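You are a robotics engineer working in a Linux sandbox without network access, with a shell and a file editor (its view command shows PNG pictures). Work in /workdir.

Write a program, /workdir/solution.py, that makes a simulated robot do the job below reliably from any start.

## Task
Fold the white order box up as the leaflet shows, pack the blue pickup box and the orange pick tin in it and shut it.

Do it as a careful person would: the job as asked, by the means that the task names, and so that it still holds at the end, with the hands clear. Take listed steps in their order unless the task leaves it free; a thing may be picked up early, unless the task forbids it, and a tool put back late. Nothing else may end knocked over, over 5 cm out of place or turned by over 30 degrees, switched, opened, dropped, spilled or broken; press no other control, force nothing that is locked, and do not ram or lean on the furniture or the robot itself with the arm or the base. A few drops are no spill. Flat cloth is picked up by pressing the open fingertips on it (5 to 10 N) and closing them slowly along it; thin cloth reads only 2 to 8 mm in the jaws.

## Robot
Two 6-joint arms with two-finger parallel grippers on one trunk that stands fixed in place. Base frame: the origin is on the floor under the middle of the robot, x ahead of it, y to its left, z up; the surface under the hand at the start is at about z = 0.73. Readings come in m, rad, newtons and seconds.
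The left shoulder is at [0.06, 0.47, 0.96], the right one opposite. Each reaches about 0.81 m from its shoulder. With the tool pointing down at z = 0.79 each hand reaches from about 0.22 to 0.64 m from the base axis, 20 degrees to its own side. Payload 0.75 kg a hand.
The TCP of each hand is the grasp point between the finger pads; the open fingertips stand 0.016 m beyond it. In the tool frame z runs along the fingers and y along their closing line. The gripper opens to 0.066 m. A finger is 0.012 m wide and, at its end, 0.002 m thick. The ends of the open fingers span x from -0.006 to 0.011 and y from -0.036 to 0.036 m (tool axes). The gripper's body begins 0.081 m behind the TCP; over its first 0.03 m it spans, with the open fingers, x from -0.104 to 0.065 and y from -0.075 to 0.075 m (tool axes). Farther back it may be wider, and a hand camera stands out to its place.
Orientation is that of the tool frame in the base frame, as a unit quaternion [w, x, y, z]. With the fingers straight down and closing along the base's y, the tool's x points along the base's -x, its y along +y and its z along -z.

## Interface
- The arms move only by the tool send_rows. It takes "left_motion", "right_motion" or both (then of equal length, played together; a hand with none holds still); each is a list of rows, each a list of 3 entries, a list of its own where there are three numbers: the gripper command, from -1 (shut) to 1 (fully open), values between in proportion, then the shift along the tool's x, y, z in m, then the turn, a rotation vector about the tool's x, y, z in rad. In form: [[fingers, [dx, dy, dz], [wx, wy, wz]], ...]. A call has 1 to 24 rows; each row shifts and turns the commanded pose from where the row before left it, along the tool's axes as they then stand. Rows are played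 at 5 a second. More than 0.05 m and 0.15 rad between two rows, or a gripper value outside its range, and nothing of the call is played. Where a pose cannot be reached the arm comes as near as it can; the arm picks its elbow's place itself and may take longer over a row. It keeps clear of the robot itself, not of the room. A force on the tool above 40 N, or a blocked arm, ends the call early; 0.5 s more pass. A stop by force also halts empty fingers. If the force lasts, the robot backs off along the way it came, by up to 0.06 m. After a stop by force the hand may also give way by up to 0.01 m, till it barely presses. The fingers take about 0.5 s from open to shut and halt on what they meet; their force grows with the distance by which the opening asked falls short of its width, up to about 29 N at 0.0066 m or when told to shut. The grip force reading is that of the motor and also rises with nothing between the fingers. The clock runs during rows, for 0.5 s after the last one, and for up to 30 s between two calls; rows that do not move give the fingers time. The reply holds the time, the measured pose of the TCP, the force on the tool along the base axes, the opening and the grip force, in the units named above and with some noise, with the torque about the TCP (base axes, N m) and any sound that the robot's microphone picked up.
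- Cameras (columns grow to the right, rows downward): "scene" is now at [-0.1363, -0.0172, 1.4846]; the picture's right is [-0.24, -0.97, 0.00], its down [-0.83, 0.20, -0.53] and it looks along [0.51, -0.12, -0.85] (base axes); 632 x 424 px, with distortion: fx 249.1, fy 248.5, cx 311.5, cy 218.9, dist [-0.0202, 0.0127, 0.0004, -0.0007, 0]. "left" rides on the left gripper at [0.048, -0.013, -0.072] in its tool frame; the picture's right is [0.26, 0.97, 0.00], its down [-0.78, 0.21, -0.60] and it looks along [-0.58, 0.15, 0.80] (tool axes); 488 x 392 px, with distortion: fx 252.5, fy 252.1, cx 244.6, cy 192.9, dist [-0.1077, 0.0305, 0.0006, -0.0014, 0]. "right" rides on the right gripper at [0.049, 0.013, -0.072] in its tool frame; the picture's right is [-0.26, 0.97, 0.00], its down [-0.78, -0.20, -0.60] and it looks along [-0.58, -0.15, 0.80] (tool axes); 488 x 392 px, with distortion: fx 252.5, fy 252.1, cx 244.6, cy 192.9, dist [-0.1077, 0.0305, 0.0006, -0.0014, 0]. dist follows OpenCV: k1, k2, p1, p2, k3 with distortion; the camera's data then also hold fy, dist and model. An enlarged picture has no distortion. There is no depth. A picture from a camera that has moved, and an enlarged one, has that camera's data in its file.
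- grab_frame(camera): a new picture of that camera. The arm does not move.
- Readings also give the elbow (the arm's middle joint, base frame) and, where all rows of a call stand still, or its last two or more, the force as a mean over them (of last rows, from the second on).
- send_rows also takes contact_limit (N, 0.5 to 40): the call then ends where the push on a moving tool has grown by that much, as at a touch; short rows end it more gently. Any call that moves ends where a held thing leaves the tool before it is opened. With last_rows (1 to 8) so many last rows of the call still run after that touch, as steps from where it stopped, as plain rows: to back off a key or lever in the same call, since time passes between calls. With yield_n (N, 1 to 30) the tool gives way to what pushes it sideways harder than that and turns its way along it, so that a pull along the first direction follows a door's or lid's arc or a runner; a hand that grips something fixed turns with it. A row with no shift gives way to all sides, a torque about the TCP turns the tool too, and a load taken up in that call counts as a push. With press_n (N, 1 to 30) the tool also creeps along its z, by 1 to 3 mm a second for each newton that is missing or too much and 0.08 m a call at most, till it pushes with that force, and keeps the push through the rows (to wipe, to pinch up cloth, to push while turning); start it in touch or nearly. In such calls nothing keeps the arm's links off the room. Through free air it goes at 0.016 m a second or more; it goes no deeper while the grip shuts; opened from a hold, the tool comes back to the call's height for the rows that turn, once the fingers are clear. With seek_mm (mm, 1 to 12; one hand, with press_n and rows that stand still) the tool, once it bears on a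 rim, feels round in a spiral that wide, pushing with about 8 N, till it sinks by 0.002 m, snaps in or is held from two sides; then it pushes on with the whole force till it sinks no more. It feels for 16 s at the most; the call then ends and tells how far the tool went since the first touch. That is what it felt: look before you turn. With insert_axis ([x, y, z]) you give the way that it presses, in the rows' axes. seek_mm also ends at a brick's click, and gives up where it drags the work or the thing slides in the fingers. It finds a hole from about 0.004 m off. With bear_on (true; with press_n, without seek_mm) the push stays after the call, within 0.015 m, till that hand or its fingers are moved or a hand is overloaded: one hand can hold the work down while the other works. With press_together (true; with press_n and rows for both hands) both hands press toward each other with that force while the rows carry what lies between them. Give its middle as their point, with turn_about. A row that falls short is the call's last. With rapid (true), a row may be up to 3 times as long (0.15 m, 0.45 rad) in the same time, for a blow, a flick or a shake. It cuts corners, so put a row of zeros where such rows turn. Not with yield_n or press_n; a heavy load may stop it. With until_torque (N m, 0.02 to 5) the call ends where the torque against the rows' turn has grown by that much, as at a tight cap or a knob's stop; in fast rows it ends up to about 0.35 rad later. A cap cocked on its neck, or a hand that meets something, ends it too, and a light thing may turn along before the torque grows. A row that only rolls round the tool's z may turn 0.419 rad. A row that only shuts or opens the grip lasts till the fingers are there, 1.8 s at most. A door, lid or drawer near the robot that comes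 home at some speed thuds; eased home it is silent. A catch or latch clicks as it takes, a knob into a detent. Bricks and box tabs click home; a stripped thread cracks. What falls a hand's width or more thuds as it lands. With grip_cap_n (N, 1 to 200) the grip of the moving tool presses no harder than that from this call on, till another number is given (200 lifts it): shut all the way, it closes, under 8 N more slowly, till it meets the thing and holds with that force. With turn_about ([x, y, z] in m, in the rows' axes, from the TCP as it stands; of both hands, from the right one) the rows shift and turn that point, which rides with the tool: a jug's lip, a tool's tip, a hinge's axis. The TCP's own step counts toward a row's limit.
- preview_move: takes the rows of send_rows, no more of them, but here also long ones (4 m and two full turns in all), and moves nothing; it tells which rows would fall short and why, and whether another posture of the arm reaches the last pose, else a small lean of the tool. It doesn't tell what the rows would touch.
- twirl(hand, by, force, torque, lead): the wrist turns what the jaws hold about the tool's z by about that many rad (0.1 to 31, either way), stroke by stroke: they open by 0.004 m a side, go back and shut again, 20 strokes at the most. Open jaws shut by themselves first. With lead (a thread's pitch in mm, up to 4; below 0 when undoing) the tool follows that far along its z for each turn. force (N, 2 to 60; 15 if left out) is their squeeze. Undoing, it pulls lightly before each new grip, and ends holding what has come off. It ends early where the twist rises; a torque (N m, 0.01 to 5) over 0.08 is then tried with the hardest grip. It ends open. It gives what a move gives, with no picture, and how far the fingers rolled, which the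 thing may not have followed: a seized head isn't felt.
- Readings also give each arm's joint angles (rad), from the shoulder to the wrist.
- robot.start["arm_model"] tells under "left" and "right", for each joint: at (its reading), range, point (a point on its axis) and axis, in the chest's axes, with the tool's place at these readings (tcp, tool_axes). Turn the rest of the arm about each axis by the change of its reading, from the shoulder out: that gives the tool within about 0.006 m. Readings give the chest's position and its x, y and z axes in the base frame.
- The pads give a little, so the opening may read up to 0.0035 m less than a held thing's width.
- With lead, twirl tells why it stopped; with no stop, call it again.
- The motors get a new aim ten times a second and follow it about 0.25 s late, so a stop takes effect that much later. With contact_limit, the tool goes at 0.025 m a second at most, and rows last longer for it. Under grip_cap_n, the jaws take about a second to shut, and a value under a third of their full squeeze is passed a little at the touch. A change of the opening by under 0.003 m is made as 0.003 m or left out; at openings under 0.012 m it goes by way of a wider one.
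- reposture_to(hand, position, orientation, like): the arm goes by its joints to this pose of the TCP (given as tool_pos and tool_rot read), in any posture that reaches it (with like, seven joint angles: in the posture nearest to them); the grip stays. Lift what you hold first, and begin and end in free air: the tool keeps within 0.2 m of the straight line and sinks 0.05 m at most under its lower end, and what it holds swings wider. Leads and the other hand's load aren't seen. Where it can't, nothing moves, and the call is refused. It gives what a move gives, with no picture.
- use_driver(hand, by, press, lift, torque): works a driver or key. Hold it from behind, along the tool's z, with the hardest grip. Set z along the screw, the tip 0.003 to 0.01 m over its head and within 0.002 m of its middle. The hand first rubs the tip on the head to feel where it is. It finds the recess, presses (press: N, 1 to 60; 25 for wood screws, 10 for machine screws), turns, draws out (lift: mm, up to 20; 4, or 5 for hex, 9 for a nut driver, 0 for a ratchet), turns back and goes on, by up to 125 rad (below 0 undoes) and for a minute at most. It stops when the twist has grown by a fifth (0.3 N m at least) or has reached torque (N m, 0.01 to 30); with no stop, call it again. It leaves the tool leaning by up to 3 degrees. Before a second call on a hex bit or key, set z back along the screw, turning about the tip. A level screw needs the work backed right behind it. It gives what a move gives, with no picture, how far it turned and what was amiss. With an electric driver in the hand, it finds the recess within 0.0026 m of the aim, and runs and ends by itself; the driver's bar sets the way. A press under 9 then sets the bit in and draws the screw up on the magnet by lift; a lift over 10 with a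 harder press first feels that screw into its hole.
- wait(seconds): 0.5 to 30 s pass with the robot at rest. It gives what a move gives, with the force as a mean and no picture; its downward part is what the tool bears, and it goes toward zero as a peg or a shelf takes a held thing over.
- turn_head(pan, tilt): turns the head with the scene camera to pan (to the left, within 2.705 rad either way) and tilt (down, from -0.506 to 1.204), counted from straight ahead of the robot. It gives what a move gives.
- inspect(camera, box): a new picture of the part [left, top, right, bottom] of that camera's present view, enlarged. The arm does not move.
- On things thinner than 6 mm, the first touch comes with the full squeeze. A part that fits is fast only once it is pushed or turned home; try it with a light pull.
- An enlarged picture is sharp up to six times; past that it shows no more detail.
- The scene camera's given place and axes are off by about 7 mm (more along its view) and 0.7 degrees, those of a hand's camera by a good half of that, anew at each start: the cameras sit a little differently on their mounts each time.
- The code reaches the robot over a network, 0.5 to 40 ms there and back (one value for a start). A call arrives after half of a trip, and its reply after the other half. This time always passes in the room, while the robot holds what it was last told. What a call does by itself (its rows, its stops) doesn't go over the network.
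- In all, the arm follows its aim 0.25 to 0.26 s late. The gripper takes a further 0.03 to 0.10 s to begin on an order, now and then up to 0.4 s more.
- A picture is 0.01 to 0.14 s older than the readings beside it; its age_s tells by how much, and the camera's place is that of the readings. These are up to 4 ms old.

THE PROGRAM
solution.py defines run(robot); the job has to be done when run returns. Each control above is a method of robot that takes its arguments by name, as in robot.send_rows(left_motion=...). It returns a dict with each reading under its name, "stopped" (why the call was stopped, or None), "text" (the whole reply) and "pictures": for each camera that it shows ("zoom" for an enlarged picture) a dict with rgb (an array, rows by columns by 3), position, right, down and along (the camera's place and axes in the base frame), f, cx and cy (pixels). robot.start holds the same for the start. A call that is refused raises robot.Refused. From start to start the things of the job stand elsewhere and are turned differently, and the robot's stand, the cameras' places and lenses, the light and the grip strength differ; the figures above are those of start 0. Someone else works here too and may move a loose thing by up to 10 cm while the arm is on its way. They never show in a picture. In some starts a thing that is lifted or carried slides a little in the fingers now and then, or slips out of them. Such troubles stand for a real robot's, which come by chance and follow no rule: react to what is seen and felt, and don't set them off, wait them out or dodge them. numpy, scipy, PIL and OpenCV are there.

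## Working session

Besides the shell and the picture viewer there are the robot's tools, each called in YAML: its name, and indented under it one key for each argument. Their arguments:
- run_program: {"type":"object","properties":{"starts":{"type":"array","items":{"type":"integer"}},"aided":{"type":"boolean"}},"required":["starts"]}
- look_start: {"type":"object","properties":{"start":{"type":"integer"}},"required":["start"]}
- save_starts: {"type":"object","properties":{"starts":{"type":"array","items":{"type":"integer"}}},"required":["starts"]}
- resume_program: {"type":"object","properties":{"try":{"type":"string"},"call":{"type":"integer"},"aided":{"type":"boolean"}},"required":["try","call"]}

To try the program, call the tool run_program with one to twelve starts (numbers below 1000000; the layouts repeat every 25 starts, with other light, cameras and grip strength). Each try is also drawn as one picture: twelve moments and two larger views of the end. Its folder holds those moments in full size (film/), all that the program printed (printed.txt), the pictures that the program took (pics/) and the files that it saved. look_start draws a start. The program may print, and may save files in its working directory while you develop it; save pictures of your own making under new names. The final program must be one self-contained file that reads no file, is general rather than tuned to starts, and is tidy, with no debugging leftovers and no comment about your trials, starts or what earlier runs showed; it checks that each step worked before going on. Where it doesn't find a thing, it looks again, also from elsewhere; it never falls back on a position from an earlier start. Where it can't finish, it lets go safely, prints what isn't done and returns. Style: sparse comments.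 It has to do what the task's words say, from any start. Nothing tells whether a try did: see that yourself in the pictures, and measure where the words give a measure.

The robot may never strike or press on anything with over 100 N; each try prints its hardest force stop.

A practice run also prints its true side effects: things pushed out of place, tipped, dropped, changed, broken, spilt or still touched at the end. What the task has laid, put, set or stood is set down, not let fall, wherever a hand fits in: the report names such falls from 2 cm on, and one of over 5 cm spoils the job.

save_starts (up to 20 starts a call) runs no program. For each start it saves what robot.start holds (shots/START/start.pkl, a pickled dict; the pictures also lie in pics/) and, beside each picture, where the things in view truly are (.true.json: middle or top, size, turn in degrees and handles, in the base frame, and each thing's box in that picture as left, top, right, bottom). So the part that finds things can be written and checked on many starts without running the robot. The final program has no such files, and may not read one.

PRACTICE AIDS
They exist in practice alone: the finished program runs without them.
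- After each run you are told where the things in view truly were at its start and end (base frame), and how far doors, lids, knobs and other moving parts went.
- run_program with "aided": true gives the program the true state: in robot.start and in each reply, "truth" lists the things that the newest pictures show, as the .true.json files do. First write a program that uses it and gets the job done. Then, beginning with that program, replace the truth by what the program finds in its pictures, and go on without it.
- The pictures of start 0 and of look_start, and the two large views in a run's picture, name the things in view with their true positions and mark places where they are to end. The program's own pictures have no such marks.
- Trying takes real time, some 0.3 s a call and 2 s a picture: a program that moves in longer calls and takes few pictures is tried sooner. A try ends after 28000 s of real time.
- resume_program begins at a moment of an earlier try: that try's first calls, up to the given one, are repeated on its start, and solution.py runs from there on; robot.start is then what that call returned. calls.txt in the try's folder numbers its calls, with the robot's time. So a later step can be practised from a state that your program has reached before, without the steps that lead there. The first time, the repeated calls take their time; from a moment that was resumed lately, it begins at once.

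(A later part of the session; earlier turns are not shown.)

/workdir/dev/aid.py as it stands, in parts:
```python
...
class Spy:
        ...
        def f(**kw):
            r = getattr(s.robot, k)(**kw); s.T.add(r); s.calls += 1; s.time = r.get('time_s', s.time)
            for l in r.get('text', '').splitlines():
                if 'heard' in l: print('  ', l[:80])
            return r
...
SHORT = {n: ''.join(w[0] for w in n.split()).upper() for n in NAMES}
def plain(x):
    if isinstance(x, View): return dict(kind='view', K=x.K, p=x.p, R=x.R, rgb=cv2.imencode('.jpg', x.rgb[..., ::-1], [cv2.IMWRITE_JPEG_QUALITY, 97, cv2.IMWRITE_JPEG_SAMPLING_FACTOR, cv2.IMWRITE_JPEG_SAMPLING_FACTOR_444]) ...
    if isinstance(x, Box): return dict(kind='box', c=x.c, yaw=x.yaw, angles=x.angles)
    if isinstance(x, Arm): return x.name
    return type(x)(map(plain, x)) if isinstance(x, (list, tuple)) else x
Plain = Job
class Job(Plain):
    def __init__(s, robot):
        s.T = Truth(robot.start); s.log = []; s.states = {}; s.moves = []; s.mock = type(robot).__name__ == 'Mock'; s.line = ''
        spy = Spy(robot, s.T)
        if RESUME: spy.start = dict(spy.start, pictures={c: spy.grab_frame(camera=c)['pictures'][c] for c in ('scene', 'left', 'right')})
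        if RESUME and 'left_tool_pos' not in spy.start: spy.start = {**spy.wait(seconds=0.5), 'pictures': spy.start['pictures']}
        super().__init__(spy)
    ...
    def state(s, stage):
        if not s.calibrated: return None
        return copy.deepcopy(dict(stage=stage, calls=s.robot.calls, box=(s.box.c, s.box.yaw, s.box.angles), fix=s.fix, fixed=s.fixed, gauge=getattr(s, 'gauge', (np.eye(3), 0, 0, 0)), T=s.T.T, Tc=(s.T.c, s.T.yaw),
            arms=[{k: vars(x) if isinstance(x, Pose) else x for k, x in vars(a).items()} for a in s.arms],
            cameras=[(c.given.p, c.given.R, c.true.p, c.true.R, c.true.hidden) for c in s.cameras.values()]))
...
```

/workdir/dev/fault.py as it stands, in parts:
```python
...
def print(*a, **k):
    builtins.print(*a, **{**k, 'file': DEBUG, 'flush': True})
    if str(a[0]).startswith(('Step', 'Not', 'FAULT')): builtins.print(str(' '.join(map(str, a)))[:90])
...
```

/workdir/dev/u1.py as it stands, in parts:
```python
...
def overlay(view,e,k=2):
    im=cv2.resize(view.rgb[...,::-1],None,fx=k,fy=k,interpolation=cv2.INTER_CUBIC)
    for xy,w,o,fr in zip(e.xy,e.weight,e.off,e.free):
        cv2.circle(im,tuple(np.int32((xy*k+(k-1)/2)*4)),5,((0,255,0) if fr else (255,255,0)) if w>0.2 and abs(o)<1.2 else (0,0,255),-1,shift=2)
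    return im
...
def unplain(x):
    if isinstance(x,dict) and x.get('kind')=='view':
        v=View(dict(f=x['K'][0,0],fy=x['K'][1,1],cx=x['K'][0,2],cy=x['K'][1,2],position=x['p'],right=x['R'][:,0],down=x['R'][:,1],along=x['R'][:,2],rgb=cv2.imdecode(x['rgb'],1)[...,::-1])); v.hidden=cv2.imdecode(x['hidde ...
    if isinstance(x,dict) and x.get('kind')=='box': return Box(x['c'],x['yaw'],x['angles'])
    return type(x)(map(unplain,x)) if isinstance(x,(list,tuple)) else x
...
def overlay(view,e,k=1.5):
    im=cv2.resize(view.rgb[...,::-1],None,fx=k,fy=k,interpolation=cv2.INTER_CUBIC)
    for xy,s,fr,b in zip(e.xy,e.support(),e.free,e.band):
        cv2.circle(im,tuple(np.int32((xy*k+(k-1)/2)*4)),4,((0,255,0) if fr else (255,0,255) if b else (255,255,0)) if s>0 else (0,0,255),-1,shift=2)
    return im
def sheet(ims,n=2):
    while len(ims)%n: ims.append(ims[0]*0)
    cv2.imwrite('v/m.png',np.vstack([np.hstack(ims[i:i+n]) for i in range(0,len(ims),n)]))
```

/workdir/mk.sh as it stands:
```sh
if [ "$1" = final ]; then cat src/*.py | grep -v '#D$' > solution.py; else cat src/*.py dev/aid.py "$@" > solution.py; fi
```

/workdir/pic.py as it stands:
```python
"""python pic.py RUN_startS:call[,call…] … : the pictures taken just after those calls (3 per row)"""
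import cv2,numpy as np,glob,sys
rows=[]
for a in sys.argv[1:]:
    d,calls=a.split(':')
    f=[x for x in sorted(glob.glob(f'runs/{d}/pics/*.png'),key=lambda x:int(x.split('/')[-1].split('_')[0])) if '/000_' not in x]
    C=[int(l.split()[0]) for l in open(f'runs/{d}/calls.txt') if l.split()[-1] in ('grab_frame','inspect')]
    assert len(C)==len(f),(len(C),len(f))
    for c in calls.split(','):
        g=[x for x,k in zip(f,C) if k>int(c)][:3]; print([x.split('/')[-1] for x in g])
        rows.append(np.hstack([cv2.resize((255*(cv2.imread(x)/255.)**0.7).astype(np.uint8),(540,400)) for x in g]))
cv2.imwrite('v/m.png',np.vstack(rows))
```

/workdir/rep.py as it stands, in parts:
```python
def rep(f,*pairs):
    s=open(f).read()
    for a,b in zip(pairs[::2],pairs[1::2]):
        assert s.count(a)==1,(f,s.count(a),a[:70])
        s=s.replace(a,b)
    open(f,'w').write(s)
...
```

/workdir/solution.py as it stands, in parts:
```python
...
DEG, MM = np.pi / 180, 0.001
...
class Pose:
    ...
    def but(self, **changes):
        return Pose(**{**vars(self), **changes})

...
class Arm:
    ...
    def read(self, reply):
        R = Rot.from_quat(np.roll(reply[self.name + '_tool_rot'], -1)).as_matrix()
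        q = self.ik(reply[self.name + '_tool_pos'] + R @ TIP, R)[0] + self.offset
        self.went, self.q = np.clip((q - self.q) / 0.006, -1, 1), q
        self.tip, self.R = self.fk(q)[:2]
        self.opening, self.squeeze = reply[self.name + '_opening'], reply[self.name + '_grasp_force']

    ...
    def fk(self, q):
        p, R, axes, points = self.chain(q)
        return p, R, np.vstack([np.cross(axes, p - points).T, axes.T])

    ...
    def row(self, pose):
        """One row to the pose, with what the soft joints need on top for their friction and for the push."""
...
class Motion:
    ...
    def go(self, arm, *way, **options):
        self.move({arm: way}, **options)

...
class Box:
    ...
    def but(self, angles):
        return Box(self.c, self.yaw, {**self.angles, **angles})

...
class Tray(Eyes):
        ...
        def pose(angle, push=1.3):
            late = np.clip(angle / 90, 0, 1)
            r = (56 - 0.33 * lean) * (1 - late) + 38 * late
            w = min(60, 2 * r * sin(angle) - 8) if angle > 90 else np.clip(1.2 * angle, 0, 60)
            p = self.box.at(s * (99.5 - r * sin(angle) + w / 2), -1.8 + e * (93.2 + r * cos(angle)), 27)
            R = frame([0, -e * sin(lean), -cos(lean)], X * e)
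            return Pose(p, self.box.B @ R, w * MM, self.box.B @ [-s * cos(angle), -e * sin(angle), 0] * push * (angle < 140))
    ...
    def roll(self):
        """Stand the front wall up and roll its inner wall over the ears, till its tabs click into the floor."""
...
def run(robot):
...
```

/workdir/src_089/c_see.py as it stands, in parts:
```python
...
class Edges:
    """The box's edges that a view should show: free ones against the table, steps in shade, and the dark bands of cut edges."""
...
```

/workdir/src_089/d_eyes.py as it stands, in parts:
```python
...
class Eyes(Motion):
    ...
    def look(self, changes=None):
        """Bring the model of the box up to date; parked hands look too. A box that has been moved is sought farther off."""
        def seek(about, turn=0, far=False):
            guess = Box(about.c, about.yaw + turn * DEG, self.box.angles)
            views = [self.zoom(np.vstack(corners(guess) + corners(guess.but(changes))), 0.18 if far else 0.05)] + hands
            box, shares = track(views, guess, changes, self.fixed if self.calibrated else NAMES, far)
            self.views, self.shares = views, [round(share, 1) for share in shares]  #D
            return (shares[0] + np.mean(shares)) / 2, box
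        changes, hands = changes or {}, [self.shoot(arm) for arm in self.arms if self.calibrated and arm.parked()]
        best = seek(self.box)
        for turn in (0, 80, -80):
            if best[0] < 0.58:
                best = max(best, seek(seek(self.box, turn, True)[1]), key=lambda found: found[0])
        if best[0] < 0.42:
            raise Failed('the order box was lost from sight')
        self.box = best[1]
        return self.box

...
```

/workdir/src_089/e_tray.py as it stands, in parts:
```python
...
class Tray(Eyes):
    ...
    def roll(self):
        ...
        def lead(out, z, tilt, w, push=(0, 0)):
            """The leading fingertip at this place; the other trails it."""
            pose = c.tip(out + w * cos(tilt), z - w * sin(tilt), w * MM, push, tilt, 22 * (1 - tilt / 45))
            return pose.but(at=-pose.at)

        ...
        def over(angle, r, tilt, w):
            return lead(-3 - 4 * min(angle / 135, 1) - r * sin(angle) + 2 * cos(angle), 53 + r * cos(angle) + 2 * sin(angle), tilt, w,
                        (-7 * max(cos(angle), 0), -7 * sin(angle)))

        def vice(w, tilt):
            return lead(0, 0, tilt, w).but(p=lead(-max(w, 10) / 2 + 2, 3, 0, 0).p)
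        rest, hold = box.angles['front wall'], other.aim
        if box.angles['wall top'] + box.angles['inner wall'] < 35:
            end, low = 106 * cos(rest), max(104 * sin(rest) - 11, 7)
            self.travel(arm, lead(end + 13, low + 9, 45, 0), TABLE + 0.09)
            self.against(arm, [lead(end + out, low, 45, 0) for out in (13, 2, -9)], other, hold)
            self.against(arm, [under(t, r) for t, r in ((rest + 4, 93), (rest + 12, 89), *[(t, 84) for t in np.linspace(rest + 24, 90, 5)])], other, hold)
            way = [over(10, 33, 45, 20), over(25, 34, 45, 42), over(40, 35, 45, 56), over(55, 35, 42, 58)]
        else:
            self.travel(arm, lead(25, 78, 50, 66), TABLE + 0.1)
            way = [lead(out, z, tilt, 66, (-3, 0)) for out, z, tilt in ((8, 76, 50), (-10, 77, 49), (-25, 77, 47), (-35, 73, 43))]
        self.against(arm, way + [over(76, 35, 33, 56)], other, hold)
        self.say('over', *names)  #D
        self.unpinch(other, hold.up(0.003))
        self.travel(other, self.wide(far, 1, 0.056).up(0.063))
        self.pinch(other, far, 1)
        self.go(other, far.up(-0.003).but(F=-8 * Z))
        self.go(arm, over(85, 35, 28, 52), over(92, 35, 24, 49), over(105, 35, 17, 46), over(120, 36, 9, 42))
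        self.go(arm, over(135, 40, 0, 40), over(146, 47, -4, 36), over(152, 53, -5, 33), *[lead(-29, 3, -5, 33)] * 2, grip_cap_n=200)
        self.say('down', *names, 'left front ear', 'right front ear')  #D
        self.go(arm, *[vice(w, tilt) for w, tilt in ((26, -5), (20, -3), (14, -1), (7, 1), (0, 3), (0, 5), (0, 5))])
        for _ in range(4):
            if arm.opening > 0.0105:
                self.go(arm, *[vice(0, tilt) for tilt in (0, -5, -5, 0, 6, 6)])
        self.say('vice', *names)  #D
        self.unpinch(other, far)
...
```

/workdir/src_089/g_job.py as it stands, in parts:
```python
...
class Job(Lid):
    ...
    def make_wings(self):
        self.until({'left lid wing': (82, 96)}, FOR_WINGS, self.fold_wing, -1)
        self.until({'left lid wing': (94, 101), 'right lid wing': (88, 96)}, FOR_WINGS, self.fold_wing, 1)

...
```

View /workdir/runs/089_start104/film.png

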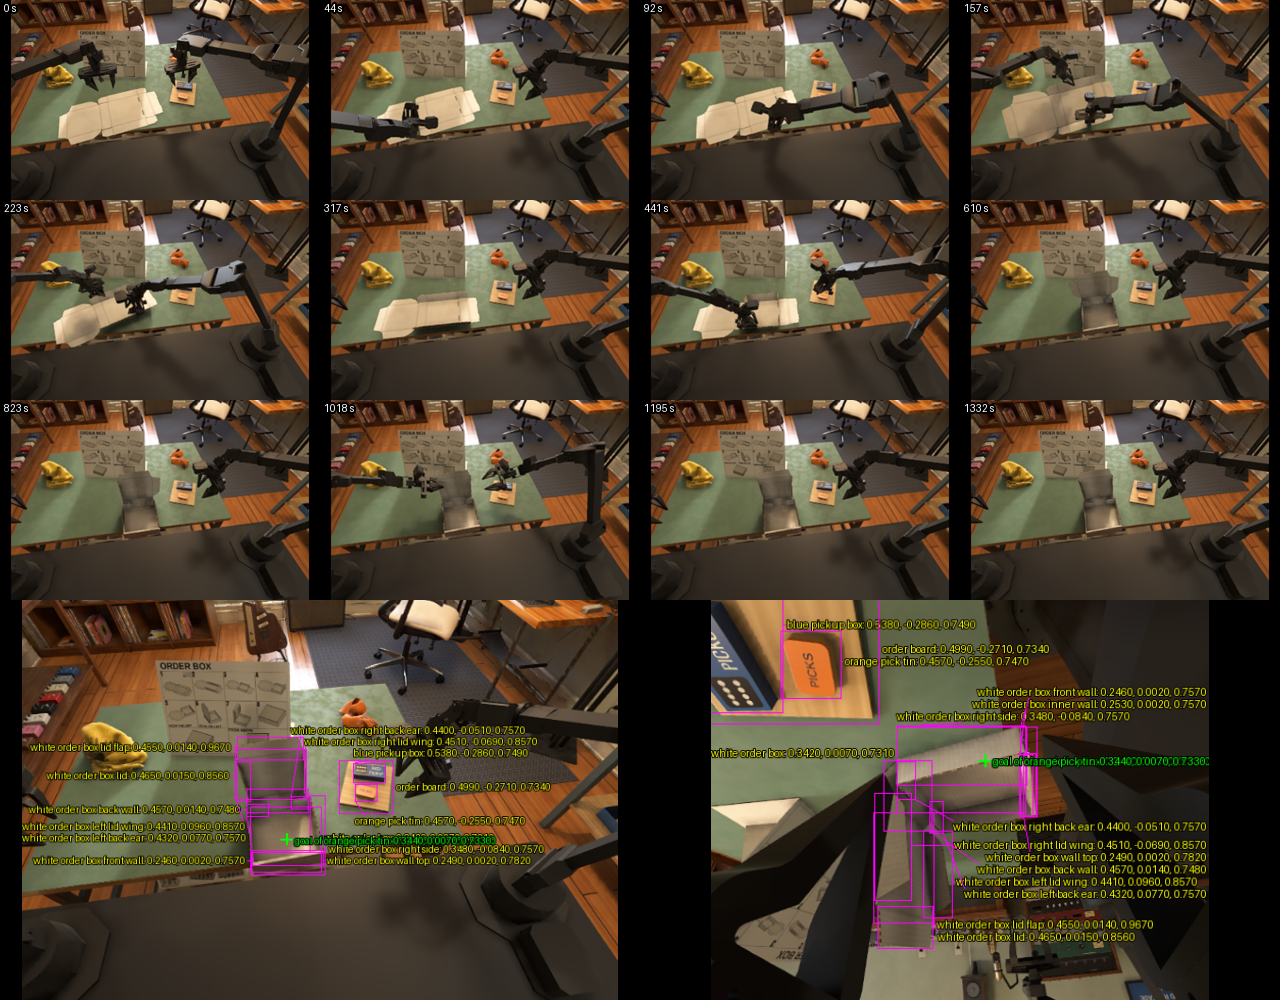

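```bash
cd /workdir; cat mock.py | cut -c1-240; ls runs/089_start104/pics | sort -n | head -14; cat runs/089_start104/pics/001_*.json | head -c 700; cat dev/u1.py | cut -c1-220; nproc
```

```text
import sys,pickle,json,runpy,copy,numpy as np,types,traceback
lib=types.SimpleNamespace(**runpy.run_path('src/a_arm.py'))
SEEN=set()
def where(): return [f'{f.name}:{f.lineno}' for f in traceback.extract_stack() if 'solution' in f.filename and f.name not in('move','go','against','run','travel','play','f','attempt','until','work')]
DENSE=np.array([[x,y,z] for xs,y0,zs in (((-22,0,22),75,(-97,-124)),((48,65),22,(-86,-108)),((-50,-77,-104),30,(-121,-156)),((-35,0,35),35,(-150,-183,-216,-250)),((-15,15),20,(-40,)),((0,),2,(0,))) for x in xs for y in np.linspace(-y0,y0,2+
class Mock:
    class Refused(Exception): pass
    def __init__(s,n):
        s.start=pickle.load(open(f'shots/{n}/start.pkl','rb')); T={}
        for c in ['scene','left','right']:
            for x in json.load(open(f'shots/{n}/pics/000_{c}.true.json'))['things']: T[x['name']]=x
        s.start['truth']=list(T.values()); s.r=copy.deepcopy(s.start); s.A={h:lib.Arm(h,s.start) for h in('left','right')}; s.n=0
        for a in s.A.values(): a.c=(a.command.p,a.R)
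    def send_rows(s,**kw):
        s.n+=1
        for i in range(max(len(v) for k,v in kw.items() if 'motion' in k)):
            for h,a in s.A.items():
                if h+'_motion' not in kw: continue
                p,R=a.c; g,d,w=kw[h+'_motion'][i]
                if np.linalg.norm(d)>0.05 or np.linalg.norm(w)>0.15: print('\nTOOFAR',h,s.n,np.round(d,3),np.round(w,3))
                p=p+R@d; R=R@lib.rotv(w); s.r[h+'_opening']=max((g+1)*0.033,0.0045 if "take_front" not in str(where()) or h=="left" else 0.008, 0.047*("pack" in str(where()))); s.r[h+"_grasp_force"]=20
                P=lib.Pose(p+R@lib.TIP,R); q,re=a.ik(P.p,P.R)
                if (a.room([P])<-0.15 and (re>0.6 or q[1]>1.2 or q[4]<0.15 or re<0.59)) and (h,s.n) not in SEEN:
                    SEEN.add((h,s.n)); hull=P.p+lib.HULL@P.R.T
                    print('\nUNREACH',h,s.n,where(),p.round(3),'reach %.3f plate %.3f'%(re,np.maximum(hull[:,0]-0.205,hull[:,2]-0.84).min()),q.round(1))
                a.c=(p,R); s.r[h+'_tool_pos']=list(p); s.r[h+'_tool_rot']=list(np.roll(lib.Rot.from_matrix(R).as_quat(),1))
            A,B=[a.c[0]+(DENSE+[0,0,0.016])@a.c[1].T for a in s.A.values()]
            gap=np.linalg.norm(A[:,None]-B[None],axis=2).min()
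            if gap<0.03 and ('g',s.n) not in SEEN: SEEN.add(('g',s.n)); print('\nUNR HANDS',s.n,where(),round(gap,3))
        return dict(s.r, text="heard: click")
    def preview_move(s,**kw): return {"text":"ok"}
    def __getattr__(s,k):
        def f(**kw):
            r=copy.copy(s.r); r['pictures']=dict(r['pictures'],zoom=r['pictures']['scene']); return r
        return f
run=runpy.run_path('solution.py')['run']
for n in eval(sys.argv[1]) if not sys.argv[1].isdigit() else [int(sys.argv[1])]:
    print('\nUNR == start',n); SEEN.clear(); run(Mock(n))
000_left.json
000_left.png
000_right.json
000_right.png
000_scene.json
000_scene.png
006_zoom.json
006_zoom.png
017_zoom.json
017_zoom.png
018_zoom.json
018_zoom.png
021_left.json
021_left.png
import sys,pickle,json,glob,time
for f in sorted(glob.glob('src/[a-d]*.py')): exec(open(f).read())
np.set_printoptions(precision=2, suppress=True, linewidth=200)
def load(p):
    j=json.load(open(p.replace('.png','.json'))); j['rgb']=cv2.imread(p)[...,::-1]; return j
def overlay(view,e,k=2):
    im=cv2.resize(view.rgb[...,::-1],None,fx=k,fy=k,interpolation=cv2.INTER_CUBIC)
    for xy,w,o,fr in zip(e.xy,e.weight,e.off,e.free):
        cv2.circle(im,tuple(np.int32((xy*k+(k-1)/2)*4)),5,((0,255,0) if fr else (255,255,0)) if w>0.2 and abs(o)<1.2 else (0,0,255),-1,shift=2)
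    return im
SHORT = {n: ''.join(w[0] for w in n.split()).upper() for n in NAMES}
def unplain(x):
    if isinstance(x,dict) and x.get('kind')=='view':
        v=View(dict(f=x['K'][0,0],fy=x['K'][1,1],cx=x['K'][0,2],cy=x['K'][1,2],position=x['p'],right=x['R'][:,0],down=x['R'][:,1],along=x['R'][:,2],rgb=cv2.imdecode(x['rgb'],1)[...,::-1])); v.hidden=cv2.imdecode(x['hidde
    if isinstance(x,dict) and x.get('kind')=='box': return Box(x['c'],x['yaw'],x['angles'])
    return type(x)(map(unplain,x)) if isinstance(x,(list,tuple)) else x
def looks(run,tag='look'):
    for d in sorted(glob.glob(f'runs/{run}*')):
        L=pickle.load(open(d+'/log.pkl','rb')); cal=[i for i,e in enumerate(L) if e[0]=='cal']
        for i,e in enumerate(L):
            if e[0]==tag and (not cal or i>cal[0]): yield d[5:],i,unplain(e)
def overlay(view,e,k=1.5):
    im=cv2.resize(view.rgb[...,::-1],None,fx=k,fy=k,interpolation=cv2.INTER_CUBIC)
    for xy,s,fr,b in zip(e.xy,e.support(),e.free,e.band):
        cv2.circle(im,tuple(np.int32((xy*k+(k-1)/2)*4)),4,((0,255,0) if fr else (255,0,255) if b else (255,255,0)) if s>0 else (0,0,255),-1,shift=2)
    return im
def sheet(ims,n=2):
    while len(ims)%n: ims.append(ims[0]*0)
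    cv2.imwrite('v/m.png',np.vstack([np.hstack(ims[i:i+n]) for i in range(0,len(ims),n)]))
2cat: 'runs/089_start104/pics/001_*.json': No such file or directory
```

```bash
cd /workdir; cat runs/089_start104/pics/006_zoom.json | head -c 600; echo; cat runs/089_start104/pics/021_left.json | head -c 700; echo
cat > replay.py <<'E'
"""python replay.py RUN_startS : feed a run's saved pictures to the run's own solution.py (ideal arms); logs the looks to runs/…/log.pkl"""
import sys,glob,json,pickle,cv2,numpy as np,copy
d='runs/'+sys.argv[1]; n=int(d.split('start')[1])%25
exec(open(sys.argv[2] if len(sys.argv)>2 else d+'/solution.py').read())
src=open('dev/aid.py').read(); exec(src[src.index('SHORT = '):src.index('Plain = Job')])
def load(p):
    j=json.load(open(p.replace('.png','.json'))); j['rgb']=cv2.imread(p)[...,::-1]; j.setdefault('f',j.get('fx')); return j
files=[x for x in sorted(glob.glob(d+'/pics/*.png'),key=lambda x:int(x.split('/')[-1].split('_')[0])) if '/000_' not in x]
calls=[int(l.split()[0]) for l in open(d+'/calls.txt') if l.split()[-1] in ('grab_frame','inspect')]
class Off(BaseException): pass
class R:
    class Refused(Exception): pass
    k=0
    def __init__(s):
        s.start=pickle.load(open(f'shots/{n}/start.pkl','rb')); s.start['pictures']={c:load(f'{d}/pics/000_{c}.png') for c in ('scene','left','right')}
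        for h in ('left','right'):
            p=s.start['pictures'][h]; Rc=Rot.from_matrix(np.column_stack([p[k] for k in ('right','down','along')])).as_matrix()
            o=pickle.load(open(f'shots/{n}/start.pkl','rb')); q=o['pictures'][h]; Ro=Rot.from_matrix(np.column_stack([q[k] for k in ('right','down','along')])).as_matrix()
            T=Rot.from_quat(np.roll(o[h+'_tool_rot'],-1)).as_matrix(); Rt=Rc@Ro.T@T
            s.start[h+'_tool_pos']=np.array(p['position'])-Rt@T.T@(np.array(q['position'])-o[h+'_tool_pos']); s.start[h+'_tool_rot']=np.roll(Rot.from_matrix(Rt).as_quat(),1)
    def pic(s,kind):
        for j in range(s.k,min(s.k+6,len(files))):
            if kind in files[j].split('/')[-1]:
                if j>s.k: print(f'(skipped {j-s.k})',end='')
                s.k=j+1; return {'pictures':{kind:load(files[j])}}
        raise Off
    def grab_frame(s,camera): return s.pic(camera)
    def inspect(s,camera,box): return s.pic('zoom')
LOG=[]; track0=track
def track(views,was,changes,fixed,far):
    box,shares=track0(views,was,changes,fixed,far); LOG.append(plain(('look',(views,was,changes,fixed,calls[robot.k-1]),box,set(),{})))
    print(f"[{calls[robot.k-1]}] #{len(LOG)-1}{' far'*far} {box.c[0]*1000:.0f} {box.c[1]*1000:.0f} {box.yaw/DEG:.0f}",*[f'{SHORT[k]}{a:.0f}' for k,a in box.angles.items() if k in changes or a>3 and 'lid' in k],np.round(shares,2),flush=True)
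    return box,shares
class J(Job):
    def play(s,poses,anyway=False,**o):
        s.clicks=1
        for a,way in poses.items():
            for p in way: a.row(p)
            a.q=a.target; a.tip,a.R=a.fk(a.q)[:2]; a.opening=a.aim.w; a.squeeze=20
    def grip(s,arm,pose,cap=200):
        import traceback; st=[f.name for f in traceback.extract_stack()]
        s.go(arm,pose.but(w=0)); arm.opening=0.047 if 'pack' in st else 0.0045; return arm.opening
    def clear(s): pass
    def attempt(s,step,*m):
        print('>',step.__name__,end=' '); return super().attempt(step,*m)
robot=R(); Job=J
try: run(robot)
except Off: print('out of pictures',robot.k,len(files))
pickle.dump(LOG,open(d+'/log.pkl','wb'))
E
time python replay.py 089_start104 | cut -c1-170
```

```text
{"position": [-0.1281, -0.0109, 1.4924], "right": [-0.1374, -0.9905, 0.0], "down": [-0.7852, 0.1089, -0.6095], "along": [0.6038, -0.0837, -0.7928], "f": 526.3, "cx": 408.7, "cy": 158.7, "age_s": 0.13}
{"position": [0.2385, 0.4009, 0.9387], "right": [-0.1232, 0.8523, -0.5083], "down": [0.8305, 0.3689, 0.4174], "along": [0.5433, -0.3708, -0.7532], "f": 252.5, "cx": 244.6, "cy": 192.9, "fy": 252.1, "dist": [-0.1077, 0.0305, 0.0006, -0.0014, 0], "model": "radial", "age_s": 0.129}
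Still running in the background as job /tmp/bash_jobs.1000/08e547d2913d (pid 24919).
```

```bash
cat /tmp/bash_jobs.1000/08e547d2913d/stdout | tail -5; ps aux | grep replay | head -3; uptime
```

```text
[1134] #58 far 360 3 92 BW1 L36 LF73 LLW106 RLW96 [0.36 0.37 0.44]
[1135] #59 360 3 92 BW0 L36 LF73 LLW105 RLW108 [0.37 0.35 0.44]
[1136] #60 far 342 2 -88 BW42 L54 LF-3 LLW90 RLW105 [0.44 0.54 0.58]
[1137] #61 341 2 -87 BW42 L55 LF-4 LLW106 RLW106 [0.58 0.54 0.58]
> drag out of pictures 129 129
agent    24950  0.0  0.0   4320  2648 ?        S    16:03   0:00 grep replay
 16:03:24 up 13:38,  0 users,  load average: 0.92, 0.90, 0.57
```

```bash
cut -c1-130 /tmp/bash_jobs.1000/08e547d2913d/stdout | tail -n +3 | grep -v " far "; cat /tmp/bash_jobs.1000/08e547d2913d/stderr
```

```text
> bring > shift [14] #0 435 117 12 [1.]
> calibrate [77] #1 425 105 11 [1.   0.89 0.89]
> shift [88] #2 433 116 12 [1.   0.93 0.89]
> pry [107] #3 436 116 12 RS8 [1.   0.94 0.9 ]
> pry [130] #4 436 116 11 LS6 [1.   0.95 0.9 ]
> sweep [163] #5 430 116 14 RS68 [0.99 0.86 0.9 ]
> sweep [194] #6 441 120 19 LS55 [0.94 0.89 0.78]
> shift [205] #7 438 118 14 [0.91 0.88 0.9 ]
> sweep [232] #8 439 118 14 LS72 [0.93 0.8  0.83]
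> shift [243] #9 414 108 2 [0.93 0.84 0.87]
> shift [254] #10 402 108 -1 [0.92 0.88 0.84]
> shift [265] #11 398 108 -2 [0.92 0.88 0.85]
> ear [284] #12 399 109 -2 RBE87 [0.9  0.85 0.83]
> ear [303] #13 398 109 -2 LBE89 [0.89 0.92 0.83]
> ear [322] #14 400 109 -2 RFE92 [0.91 0.89 0.83]
> ear [341] #15 400 109 -2 LFE90 [0.93 0.88 0.88]
> roll [364] #16 396 111 -3 FW6 LS59 [0.93]
Step broken off: the front crease was not broken in
[375] #17 392 111 -3 [0.56 0.53 0.4 ]
(skipped 2)[453] #19 395 102 -7 [0.89 0.13 0.18]
> raise_lid [504] #20 351 16 -88 BW46 L54 RLW6 [0.56 0.53 0.64]
[506] #22 351 16 -88 BW46 L54 RLW6 [0.58 0.52 0.64]
> drag [527] #23 329 9 -89 BW44 L55 RLW5 [0.56 0.56 0.63]
[529] #25 329 9 -89 BW44 L55 RLW5 [0.55 0.54 0.63]
[531] #27 321 10 1 BW34 L123 LF108 LLW96 RLW108 [0.31 0.28 0.38]
[533] #29 321 10 -179 BW93 L70 LF90 [0.41 0.43 0.35]
> fold_wing [622] #30 332 11 -90 BW40 L56 LLW93 [0.58 0.49 0.59]
[624] #32 332 11 -90 BW40 L56 LLW93 [0.57 0.5  0.59]
[626] #34 323 17 1 BW33 L132 LF108 LLW73 RLW60 [0.33 0.41 0.45]
[628] #36 328 11 -179 BW94 L73 LF90 LLW114 [0.45 0.42 0.39]
> fold_wing [747] #37 337 12 -89 BW40 L56 LLW93 RLW102 [0.6  0.55 0.62]
> fold_wing [864] #38 345 10 -87 BW41 L57 LLW94 RLW105 [0.57 0.56 0.64]
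[866] #40 345 10 -87 BW41 L57 LLW94 RLW105 [0.57 0.56 0.64]
> drag [887] #41 332 8 -90 BW41 L57 LLW95 RLW104 [0.55 0.58 0.62]
[889] #43 332 8 -90 BW41 L56 LLW95 RLW104 [0.56 0.58 0.62]
[891] #45 323 14 1 BW96 L65 LF102 LLW83 RLW108 [0.42 0.32 0.43]
[893] #47 323 7 -180 BW93 L79 LF108 LLW66 RLW107 [0.46 0.43 0.37]
> fold_wing [1008] #48 337 7 -88 BW41 L54 LLW92 RLW105 [0.56 0.5  0.61]
[1010] #50 337 7 -88 BW42 L53 LLW105 RLW105 [0.59 0.51 0.58]
[1012] #52 148 -59 -53 BW55 L79 LF96 LLW122 RLW42 [0.11 0.15 0.07]
[1014] #54 328 6 -178 BW93 L79 LF108 LLW50 RLW80 [0.48 0.45 0.41]
> fold_and_carry [1131] #55 333 3 3 BW95 L68 LF96 LLW83 RLW60 [0.57 0.49 0.41]
[1133] #57 219 -71 -51 BW78 L86 LF54 LLW42 RLW60 [0.11 0.16 0.09]
[1135] #59 360 3 92 BW0 L36 LF73 LLW105 RLW108 [0.37 0.35 0.44]
[1137] #61 341 2 -87 BW42 L55 LF-4 LLW106 RLW106 [0.58 0.54 0.58]
> drag out of pictures 129 129

real	9m58.750s
user	8m48.298s
sys	0m0.809s
```

```bash
cd /workdir; cat > v/ov.py <<'E'
exec(open('dev/u1.py').read())
ims=[]
for a in sys.argv[1:]:
    run,idx=a.split(':'); L=pickle.load(open(f'runs/{run}/log.pkl','rb'))
    for i in map(int,idx.split(',')):
        _,(views,was,changes,fixed,call),box,*_=unplain(L[i])
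        for v in views:
            e=Edges(v,box); v=copy.copy(v); v.rgb=(255*(v.rgb/255.)**0.7).astype(np.uint8); im=overlay(v,e,1.5); ims.append(cv2.resize(im,(660,480),interpolation=cv2.INTER_AREA))
sheet(ims,3)
E
python v/ov.py 089_start104:37,55
```

```text
(no output)
```

View /workdir/v/m.png

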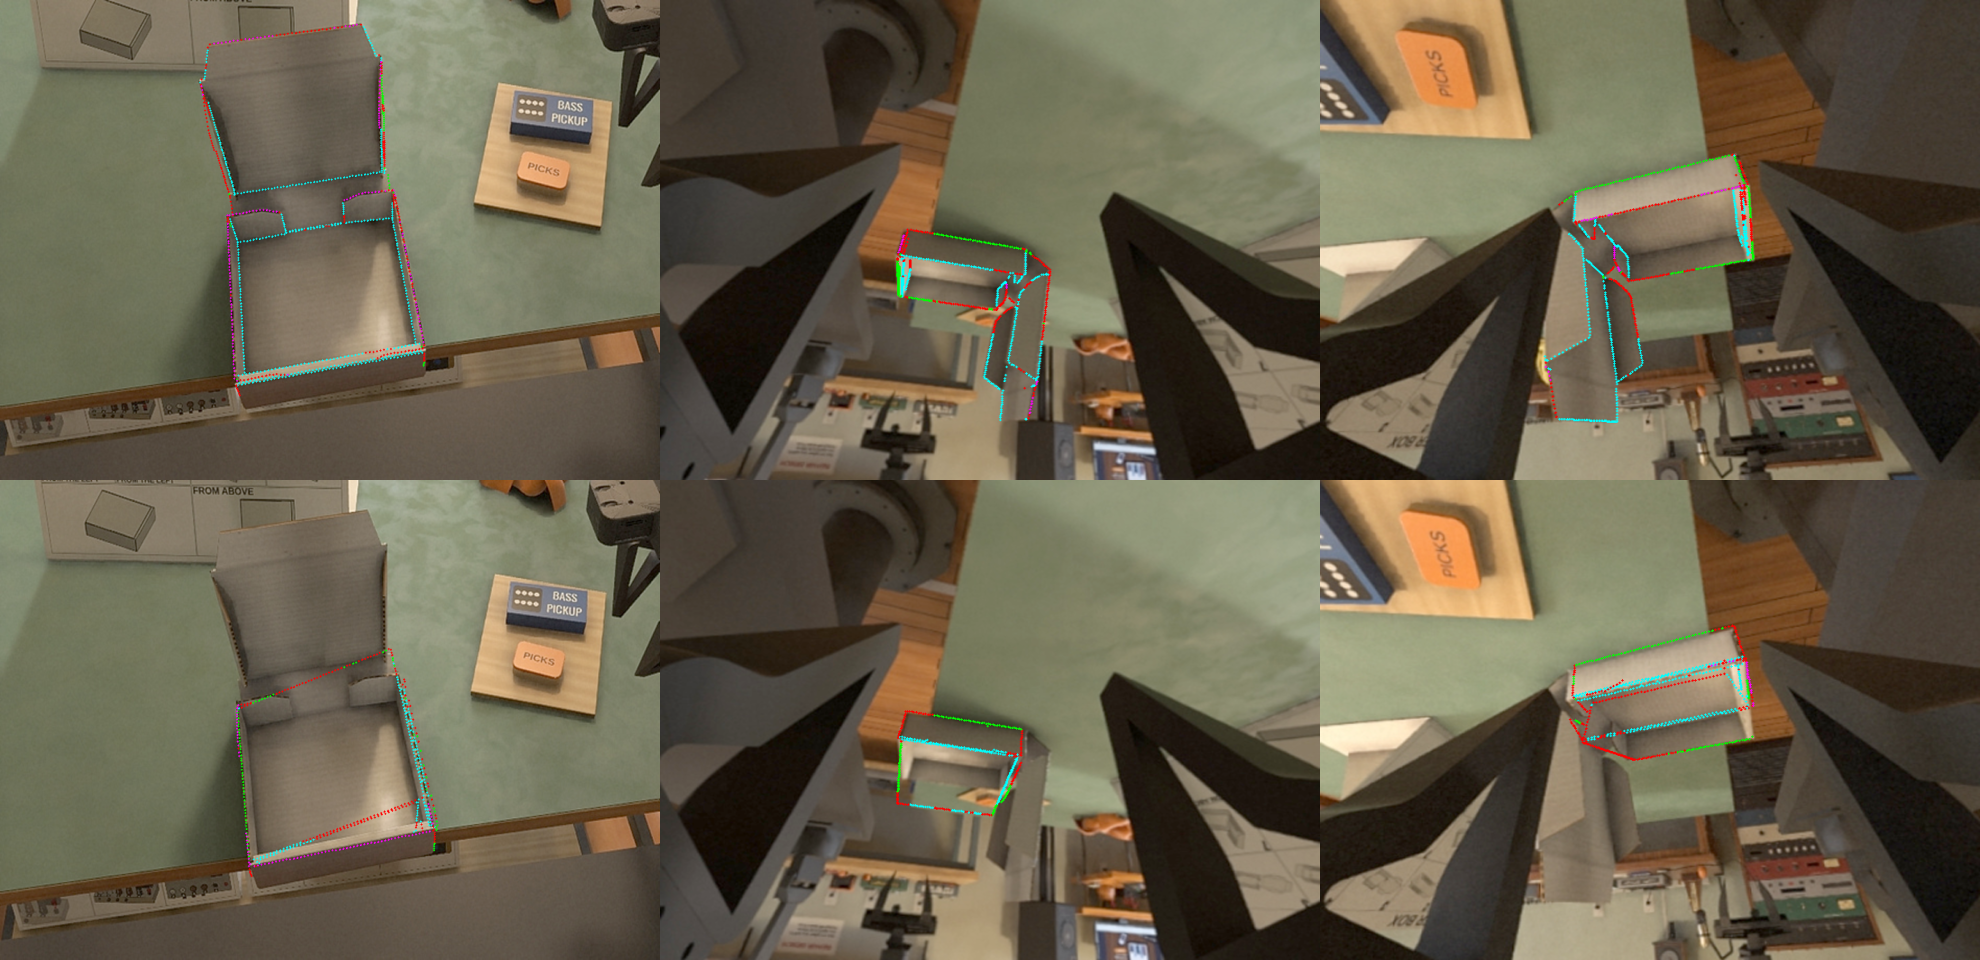

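```bash
cd /workdir
for f in runs/088_start*/debug.txt runs/087_start*/printed.txt; do echo "$(echo $f | cut -d/ -f2 | cut -c3-) $(tr '\n' ' ' < $f | grep -o ' over FW.*' | sed 's/\[[0-9]*\] [0-9].*//' | sed 's/ w[0-9]*\/[0-9]*;//g; s/[LR]FE[0-9]*//g; s/heard[^;]*press/press/' | cut -c1-150)"; done
```

```text
8_start55  over FW91 WT64 IW14 down FW90 WT98 IW57   vice FW90 WT70 IW110   press 2 WT81 [87.0, 2.0, 40.0] loose WT88 
8_start56  over FW90 WT61 IW14 down FW90 WT98 IW56   vice FW90 WT70 IW110   press 2 WT81 [90.0, 4.0, 37.0] loose WT89 
8_start57  over FW90 WT63 IW14 down FW90 WT98 IW58   vice FW90 WT70 IW110 press 0 WT76 [91.0, 2.0, 42.0]   heard: click, click  loose WT86 
8_start60  over FW90 WT60 IW14 down FW89 WT74 IW82   vice FW90 WT69 IW111 press 0 WT70 [91.0, -1.0, 44.0] loose WT70 press 0 WT70 [94.0, -4.0, 46.0]   heard: cl
8_start63  over FW91 WT65 IW14 down FW89 WT97 IW60   vice FW90 WT70 IW110 press 0 WT76 [92.0, 2.0, 46.0]   heard: click, click  loose WT87 
8_start67  over FW91 WT62 IW14 down FW89 WT73 IW82   vice FW90 WT68 IW112 press 0 WT72 [91.0, 1.0, 44.0]   heard: click, click  loose WT82 
8_start69  over FW91 WT65 IW14 down FW90 WT97 IW56   vice FW90 WT70 IW110 press 0 WT80 [87.0, 4.0, 46.0]   heard: click, click  loose WT87 
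8_start76  over FW91 WT64 IW14 down FW90 WT97 IW57   vice FW90 WT69 IW111   press 2 WT80 [95.0, 0.0, 48.0] loose WT83 
8_start84  over FW90 WT63 IW14 down FW90 WT97 IW60   vice FW90 WT70 IW110   press 2 WT80 [89.0, 2.0, 44.0] loose WT86 
8_start86  over FW91 WT64 IW13 down FW90 WT98 IW57   vice FW90 WT70 IW110   press 2 WT81 [91.0, 5.0, 43.0] loose WT86 
8_start90  over FW91 WT63 IW13 down FW90 WT98 IW57   vice FW90 WT70 IW110   press 2 WT80 [92.0, 3.0, 42.0] loose WT84 
8_start97  over FW90 WT63 IW14 down FW89 WT73 IW81   vice FW90 WT68 IW112 press 0 WT78 [89.0, -5.0, 50.0]   heard: click, click  loose WT84 
7_start21  over FW90 WT59 IW14 down FW89 WT73 IW81   vice FW90 WT68 IW112 press 0 WT71 [91.0, 0.0, 41.0]   heard: click, click  
7_start23  over FW91 WT66 IW14 down FW90 WT97 IW60   vice FW90 WT70 IW110 press 0 WT76 [93.0, -0.0, 45.0]   heard: click, click  
7_start51  over FW90 WT66 IW14 down FW90 WT97 IW60   vice FW90 WT69 IW111   press 2 WT81 [90.0, 2.0, 45.0] 
7_start52  over FW91 WT65 IW14 down FW90 WT98 IW58   vice FW90 WT69 IW111   press 2 WT80 [91.0, 2.0, 47.0] 
7_start53  over FW91 WT64 IW14 down FW90 WT97 IW60   vice FW90 WT70 IW110   press 2 WT81 [88.0, 0.0, 48.0] 
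7_start54  over FW90 WT63 IW13 down FW90 WT98 IW59   vice FW90 WT70 IW110   press 2 WT81 [89.0, 1.0, 44.0] 
7_start59  over FW91 WT64 IW14 down FW90 WT97 IW60   vice FW90 WT70 IW110   press 2 WT80 [92.0, 2.0, 46.0] 
7_start61  over FW90 WT65 IW14 down FW89 WT97 IW62   vice FW90 WT70 IW110   press 2 WT81 [94.0, 1.0, 46.0] 
7_start64  over FW91 WT64 IW14 down FW90 WT98 IW57   vice FW90 WT70 IW110 press 0 WT77 [90.0, 3.0, 47.0]   heard: click, click  
7_start65  over FW90 WT63 IW14 down FW90 WT98 IW54   vice FW90 WT70 IW110   press 2 WT81 [90.0, 1.0, 41.0] 
7_start70  over FW91 WT64 IW14 down FW90 WT97 IW58   vice FW90 WT70 IW110 press 0 WT76 [94.0, 0.0, 47.0]   heard: click, click  
7_start72  over FW90 WT60 IW14 down FW90 WT98 IW56   vice FW90 WT70 IW110   press 2 WT80 [90.0, 0.0, 47.0] 
```

```bash
cd /workdir; cat mv.py | cut -c1-260; cat > v/q3.py <<'E'
exec(open('dev/u1.py').read())
for d in '088_start60 088_start67 088_start97 087_start21 088_start55 088_start56 088_start57 088_start63 088_start69 088_start84 087_start61 087_start23'.split():
    st,M=pickle.load(open(f'runs/{d}/state.pkl','rb')); R=[m for m in M if m[1].startswith('roll:')]
    out=[]; lines=sorted({int(m[1].split(':')[1]) for m in R})
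    for m in R:
        tip,Rr,op,sq,ap,aR,aw,F=m[3][1]; b=m[4]
        if not (0.032<aw<0.057): continue
        sgn=np.sign((b['B'].T@Rr[:,1])[1]); lead=b['B'].T@(tip+sgn*Rr[:,1]*op/2-b['c'])*1000; e=b['B'].T@(tip-ap)*1000
        s='w%d lead%s e%s F%s'%(op*1000,lead[1:].round().astype(int),e[1:].round().astype(int),(b['B'].T@F)[1:].round().astype(int))
        if not out or out[-1]!=s: out.append(s)
    print(d[2:],' | '.join(out[:3]))
E
python v/q3.py
```

```text
"""python mv.py RUN_startS first last [l|r]: tips in the box frame per call"""
import sys,pickle,numpy as np,cv2
np.set_printoptions(precision=0,suppress=True,linewidth=200)
for n,w,stop,arms,b in pickle.load(open(f'runs/{sys.argv[1]}/state.pkl','rb'))[1]:
    if int(sys.argv[2])<=n<=int(sys.argv[3]):
        t=''
        for h,(tip,R,o,sq,ap,aR,aw,F) in zip('lr',arms):
            if h in (sys.argv[4:] or ['lr'])[0]: t+=f" | {h} {b['B'].T@(tip-b['c'])*1000} d{b['B'].T@(tip-ap)*1000} r{b['B'].T@cv2.Rodrigues(R@aR.T)[0].ravel()*57.3} w{o*1000:.1f}/{aw*1000:.0f} g{sq:.0f} F{b['B'].T@F}"
        print(n,w,(stop or '')[:30],t.replace('.  ',' ').replace('. ',' ').replace('.]',']'))
8_start60 w57 lead[-61  64] e[-2 -1] F[ 2 -7] | w57 lead[-60  63] e[-1 -1] F[-2  2] | w57 lead[-62  59] e[-3 -5] F[-1  3]
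8_start67 w56 lead[-57  62] e[ 2 -1] F[ 0 -3] | w56 lead[-57  61] e[ 2 -2] F[ 3 -1] | w56 lead[-59  58] e[ 0 -6] F[1 5]
8_start97 w56 lead[-58  62] e[ 1 -2] F[ 2 -6] | w56 lead[-58  61] e[ 1 -3] F[ 3 -5] | w56 lead[-59  57] e[ 0 -6] F[ 4 -7]
7_start21 w57 lead[-57  65] e[2 1] F[ 0 -7] | w57 lead[-56  64] e[3 0] F[-3  1] | w56 lead[-58  61] e[ 1 -3] F[-1  1]
8_start55 w57 lead[-60  62] e[-1 -3] F[ 0 -5] | w57 lead[-59  60] e[ 0 -4] F[ 3 -8] | w56 lead[-60  57] e[-1 -7] F[ 2 -6]
8_start56 w56 lead[-60  64] e[0 0] F[  3 -10] | w56 lead[-59  62] e[ 0 -2] F[ 4 -8] | w56 lead[-60  58] e[-1 -5] F[0 0]
8_start57 w56 lead[-58  63] e[ 1 -1] F[ 2 -7] | w56 lead[-57  62] e[ 2 -2] F[  8 -11] | w56 lead[-58  57] e[ 1 -6] F[ 9 -9]
8_start63 w56 lead[-59  61] e[ 1 -3] F[ 3 -7] | w56 lead[-59  60] e[ 1 -4] F[ 8 -9] | w56 lead[-60  55] e[-1 -8] F[ 9 -9]
8_start69 w56 lead[-62  61] e[-2 -3] F[ 2 -8] | w55 lead[-61  59] e[-2 -4] F[ 3 -5] | w55 lead[-62  54] e[ -3 -10] F[ 4 -6]
8_start84 w56 lead[-60  62] e[-1 -2] F[ 3 -6] | w56 lead[-59  61] e[ 0 -3] F[ 3 -6] | w56 lead[-60  57] e[-1 -7] F[0 2]
7_start61 w56 lead[-63  61] e[-3 -3] F[ 5 -7] | w56 lead[-62  60] e[-3 -4] F[3 0] | w56 lead[-63  56] e[-4 -8] F[2 1]
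7_start23 w56 lead[-59  61] e[ 1 -3] F[ 1 -6] | w56 lead[-58  59] e[ 1 -4] F[ 3 -6] | w56 lead[-59  56] e[ 0 -8] F[ 4 -8]
```

```bash
cd /workdir; sed -i 's/if not (0.032<aw<0.057): continue/if not (0.032<aw<0.043) or abs(tip[2]-TABLE)>0.07: continue/' v/q3.py; python v/q3.py; python pic.py 088_start67:$(python - <<'E'
import pickle
M=pickle.load(open('/workdir/runs/088_start67/state.pkl','rb'))[1]
print([m[0] for m in M if m[1].startswith('roll:') and 0.032<m[3][1][6]<0.034][0])
E
) 088_start57:$(python - <<'E'
import pickle
M=pickle.load(open('/workdir/runs/088_start57/state.pkl','rb'))[1]
print([m[0] for m in M if m[1].startswith('roll:') and 0.032<m[3][1][6]<0.034][0])
E
)
```

```text
8_start60 w41 lead[-65  34] e[-5 -4] F[ 3 -6] | w33 lead[-69   9] e[0 4] F[3 1]
8_start67 w41 lead[-64  30] e[-4 -8] F[ 0 -3] | w33 lead[-66   6] e[3 1] F[1 4]
8_start97 w41 lead[-62  31] e[-3 -6] F[ 3 -5] | w33 lead[-65   7] e[4 2] F[0 3]
7_start21 w42 lead[-60  34] e[-1 -4] F[ 2 -6] | w33 lead[-66  10] e[3 5] F[0 1]
8_start55 w42 lead[-64  33] e[-4 -5] F[-1 -3] | w33 lead[-67   7] e[2 2] F[0 4]
8_start56 w42 lead[-64  32] e[-4 -6] F[-1 -3] | w33 lead[-66   9] e[3 4] F[0 4]
8_start57 w42 lead[-62  33] e[-3 -5] F[ 1 -5] | w33 lead[-66   9] e[3 4] F[-1  3]
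8_start63 w42 lead[-65  30] e[-6 -8] F[ 3 -5] | w33 lead[-69   6] e[0 1] F[1 3]
8_start69 w42 lead[-66  29] e[-7 -9] F[ 1 -3] | w33 lead[-69   6] e[0 1] F[0 5]
8_start84 w41 lead[-64  31] e[-4 -7] F[-1 -3] | w33 lead[-68   6] e[1 1] F[-1  4]
7_start61 w41 lead[-69  28] e[-9 -9] F[ 3 -4] | w33 lead[-69   7] e[0 2] F[2 3]
7_start23 w42 lead[-62  32] e[-3 -6] F[ 0 -4] | w33 lead[-66   6] e[3 1] F[-2  4]
['399_scene.png', '402_scene.png', '413_scene.png']
['449_scene.png', '452_scene.png', '463_scene.png']
```

```bash
cd /workdir; cat > v/p.py <<'E'
from rep import *
rep('src/e_tray.py',
"*[(t, 84) for t in np.linspace(rest + 24, 90, 5)]", "*zip(np.linspace(rest + 24, 90, 5), np.linspace(84, 79, 5))",
"[over(10, 33, 45, 20), over(25, 34, 45, 42), over(40, 35, 45, 56), over(55, 35, 42, 58)]", "[over(10, 28, 45, 20), over(25, 28, 45, 42), over(40, 28, 45, 56), over(55, 28, 42, 58)]",
"[over(76, 35, 33, 56)]", "[over(76, 28, 33, 56)]",
"over(85, 35, 28, 52), over(92, 35, 24, 49), over(105, 35, 17, 46)", "over(85, 29, 28, 52), over(92, 30, 24, 49), over(105, 33, 17, 46)")
rep('src/g_job.py',
"{'left lid wing': (94, 101), 'right lid wing': (88, 96)}", "{'left lid wing': (84, 101), 'right lid wing': (84, 96)}")
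rep('src/d_eyes.py',
"""            return (shares[0] + np.mean(shares)) / 2, box
""",
"""            strays = [abs(box.angles[name] - np.median([b.angles[name] for b in (box, guess, guess.but(changes))])) for name in ('back wall', 'lid')]
            return (shares[0] + np.mean(shares)) / 2 - 0.004 * sum(max(0, stray - 15) for stray in strays), box
""",
"""            if best[0] < 0.58:
""",
"""            if best[0] < (0.5 if turn else 0.58):
""")
E
PYTHONPATH=. python v/p.py; grep -n "strays\|best\[0\]" src/d_eyes.py; python res.py 088_start60,088_start67,088_start97,087_start21 make_front make_lid
```

```text
157:            strays = [abs(box.angles[name] - np.median([b.angles[name] for b in (box, guess, guess.but(changes))])) for name in ('back wall', 'lid')]
158:            return (shares[0] + np.mean(shares)) / 2 - 0.004 * sum(max(0, stray - 15) for stray in strays), box
162:            if best[0] < (0.5 if turn else 0.58):
164:        if best[0] < 0.42:
calls [354, 317, 350, 367]
```

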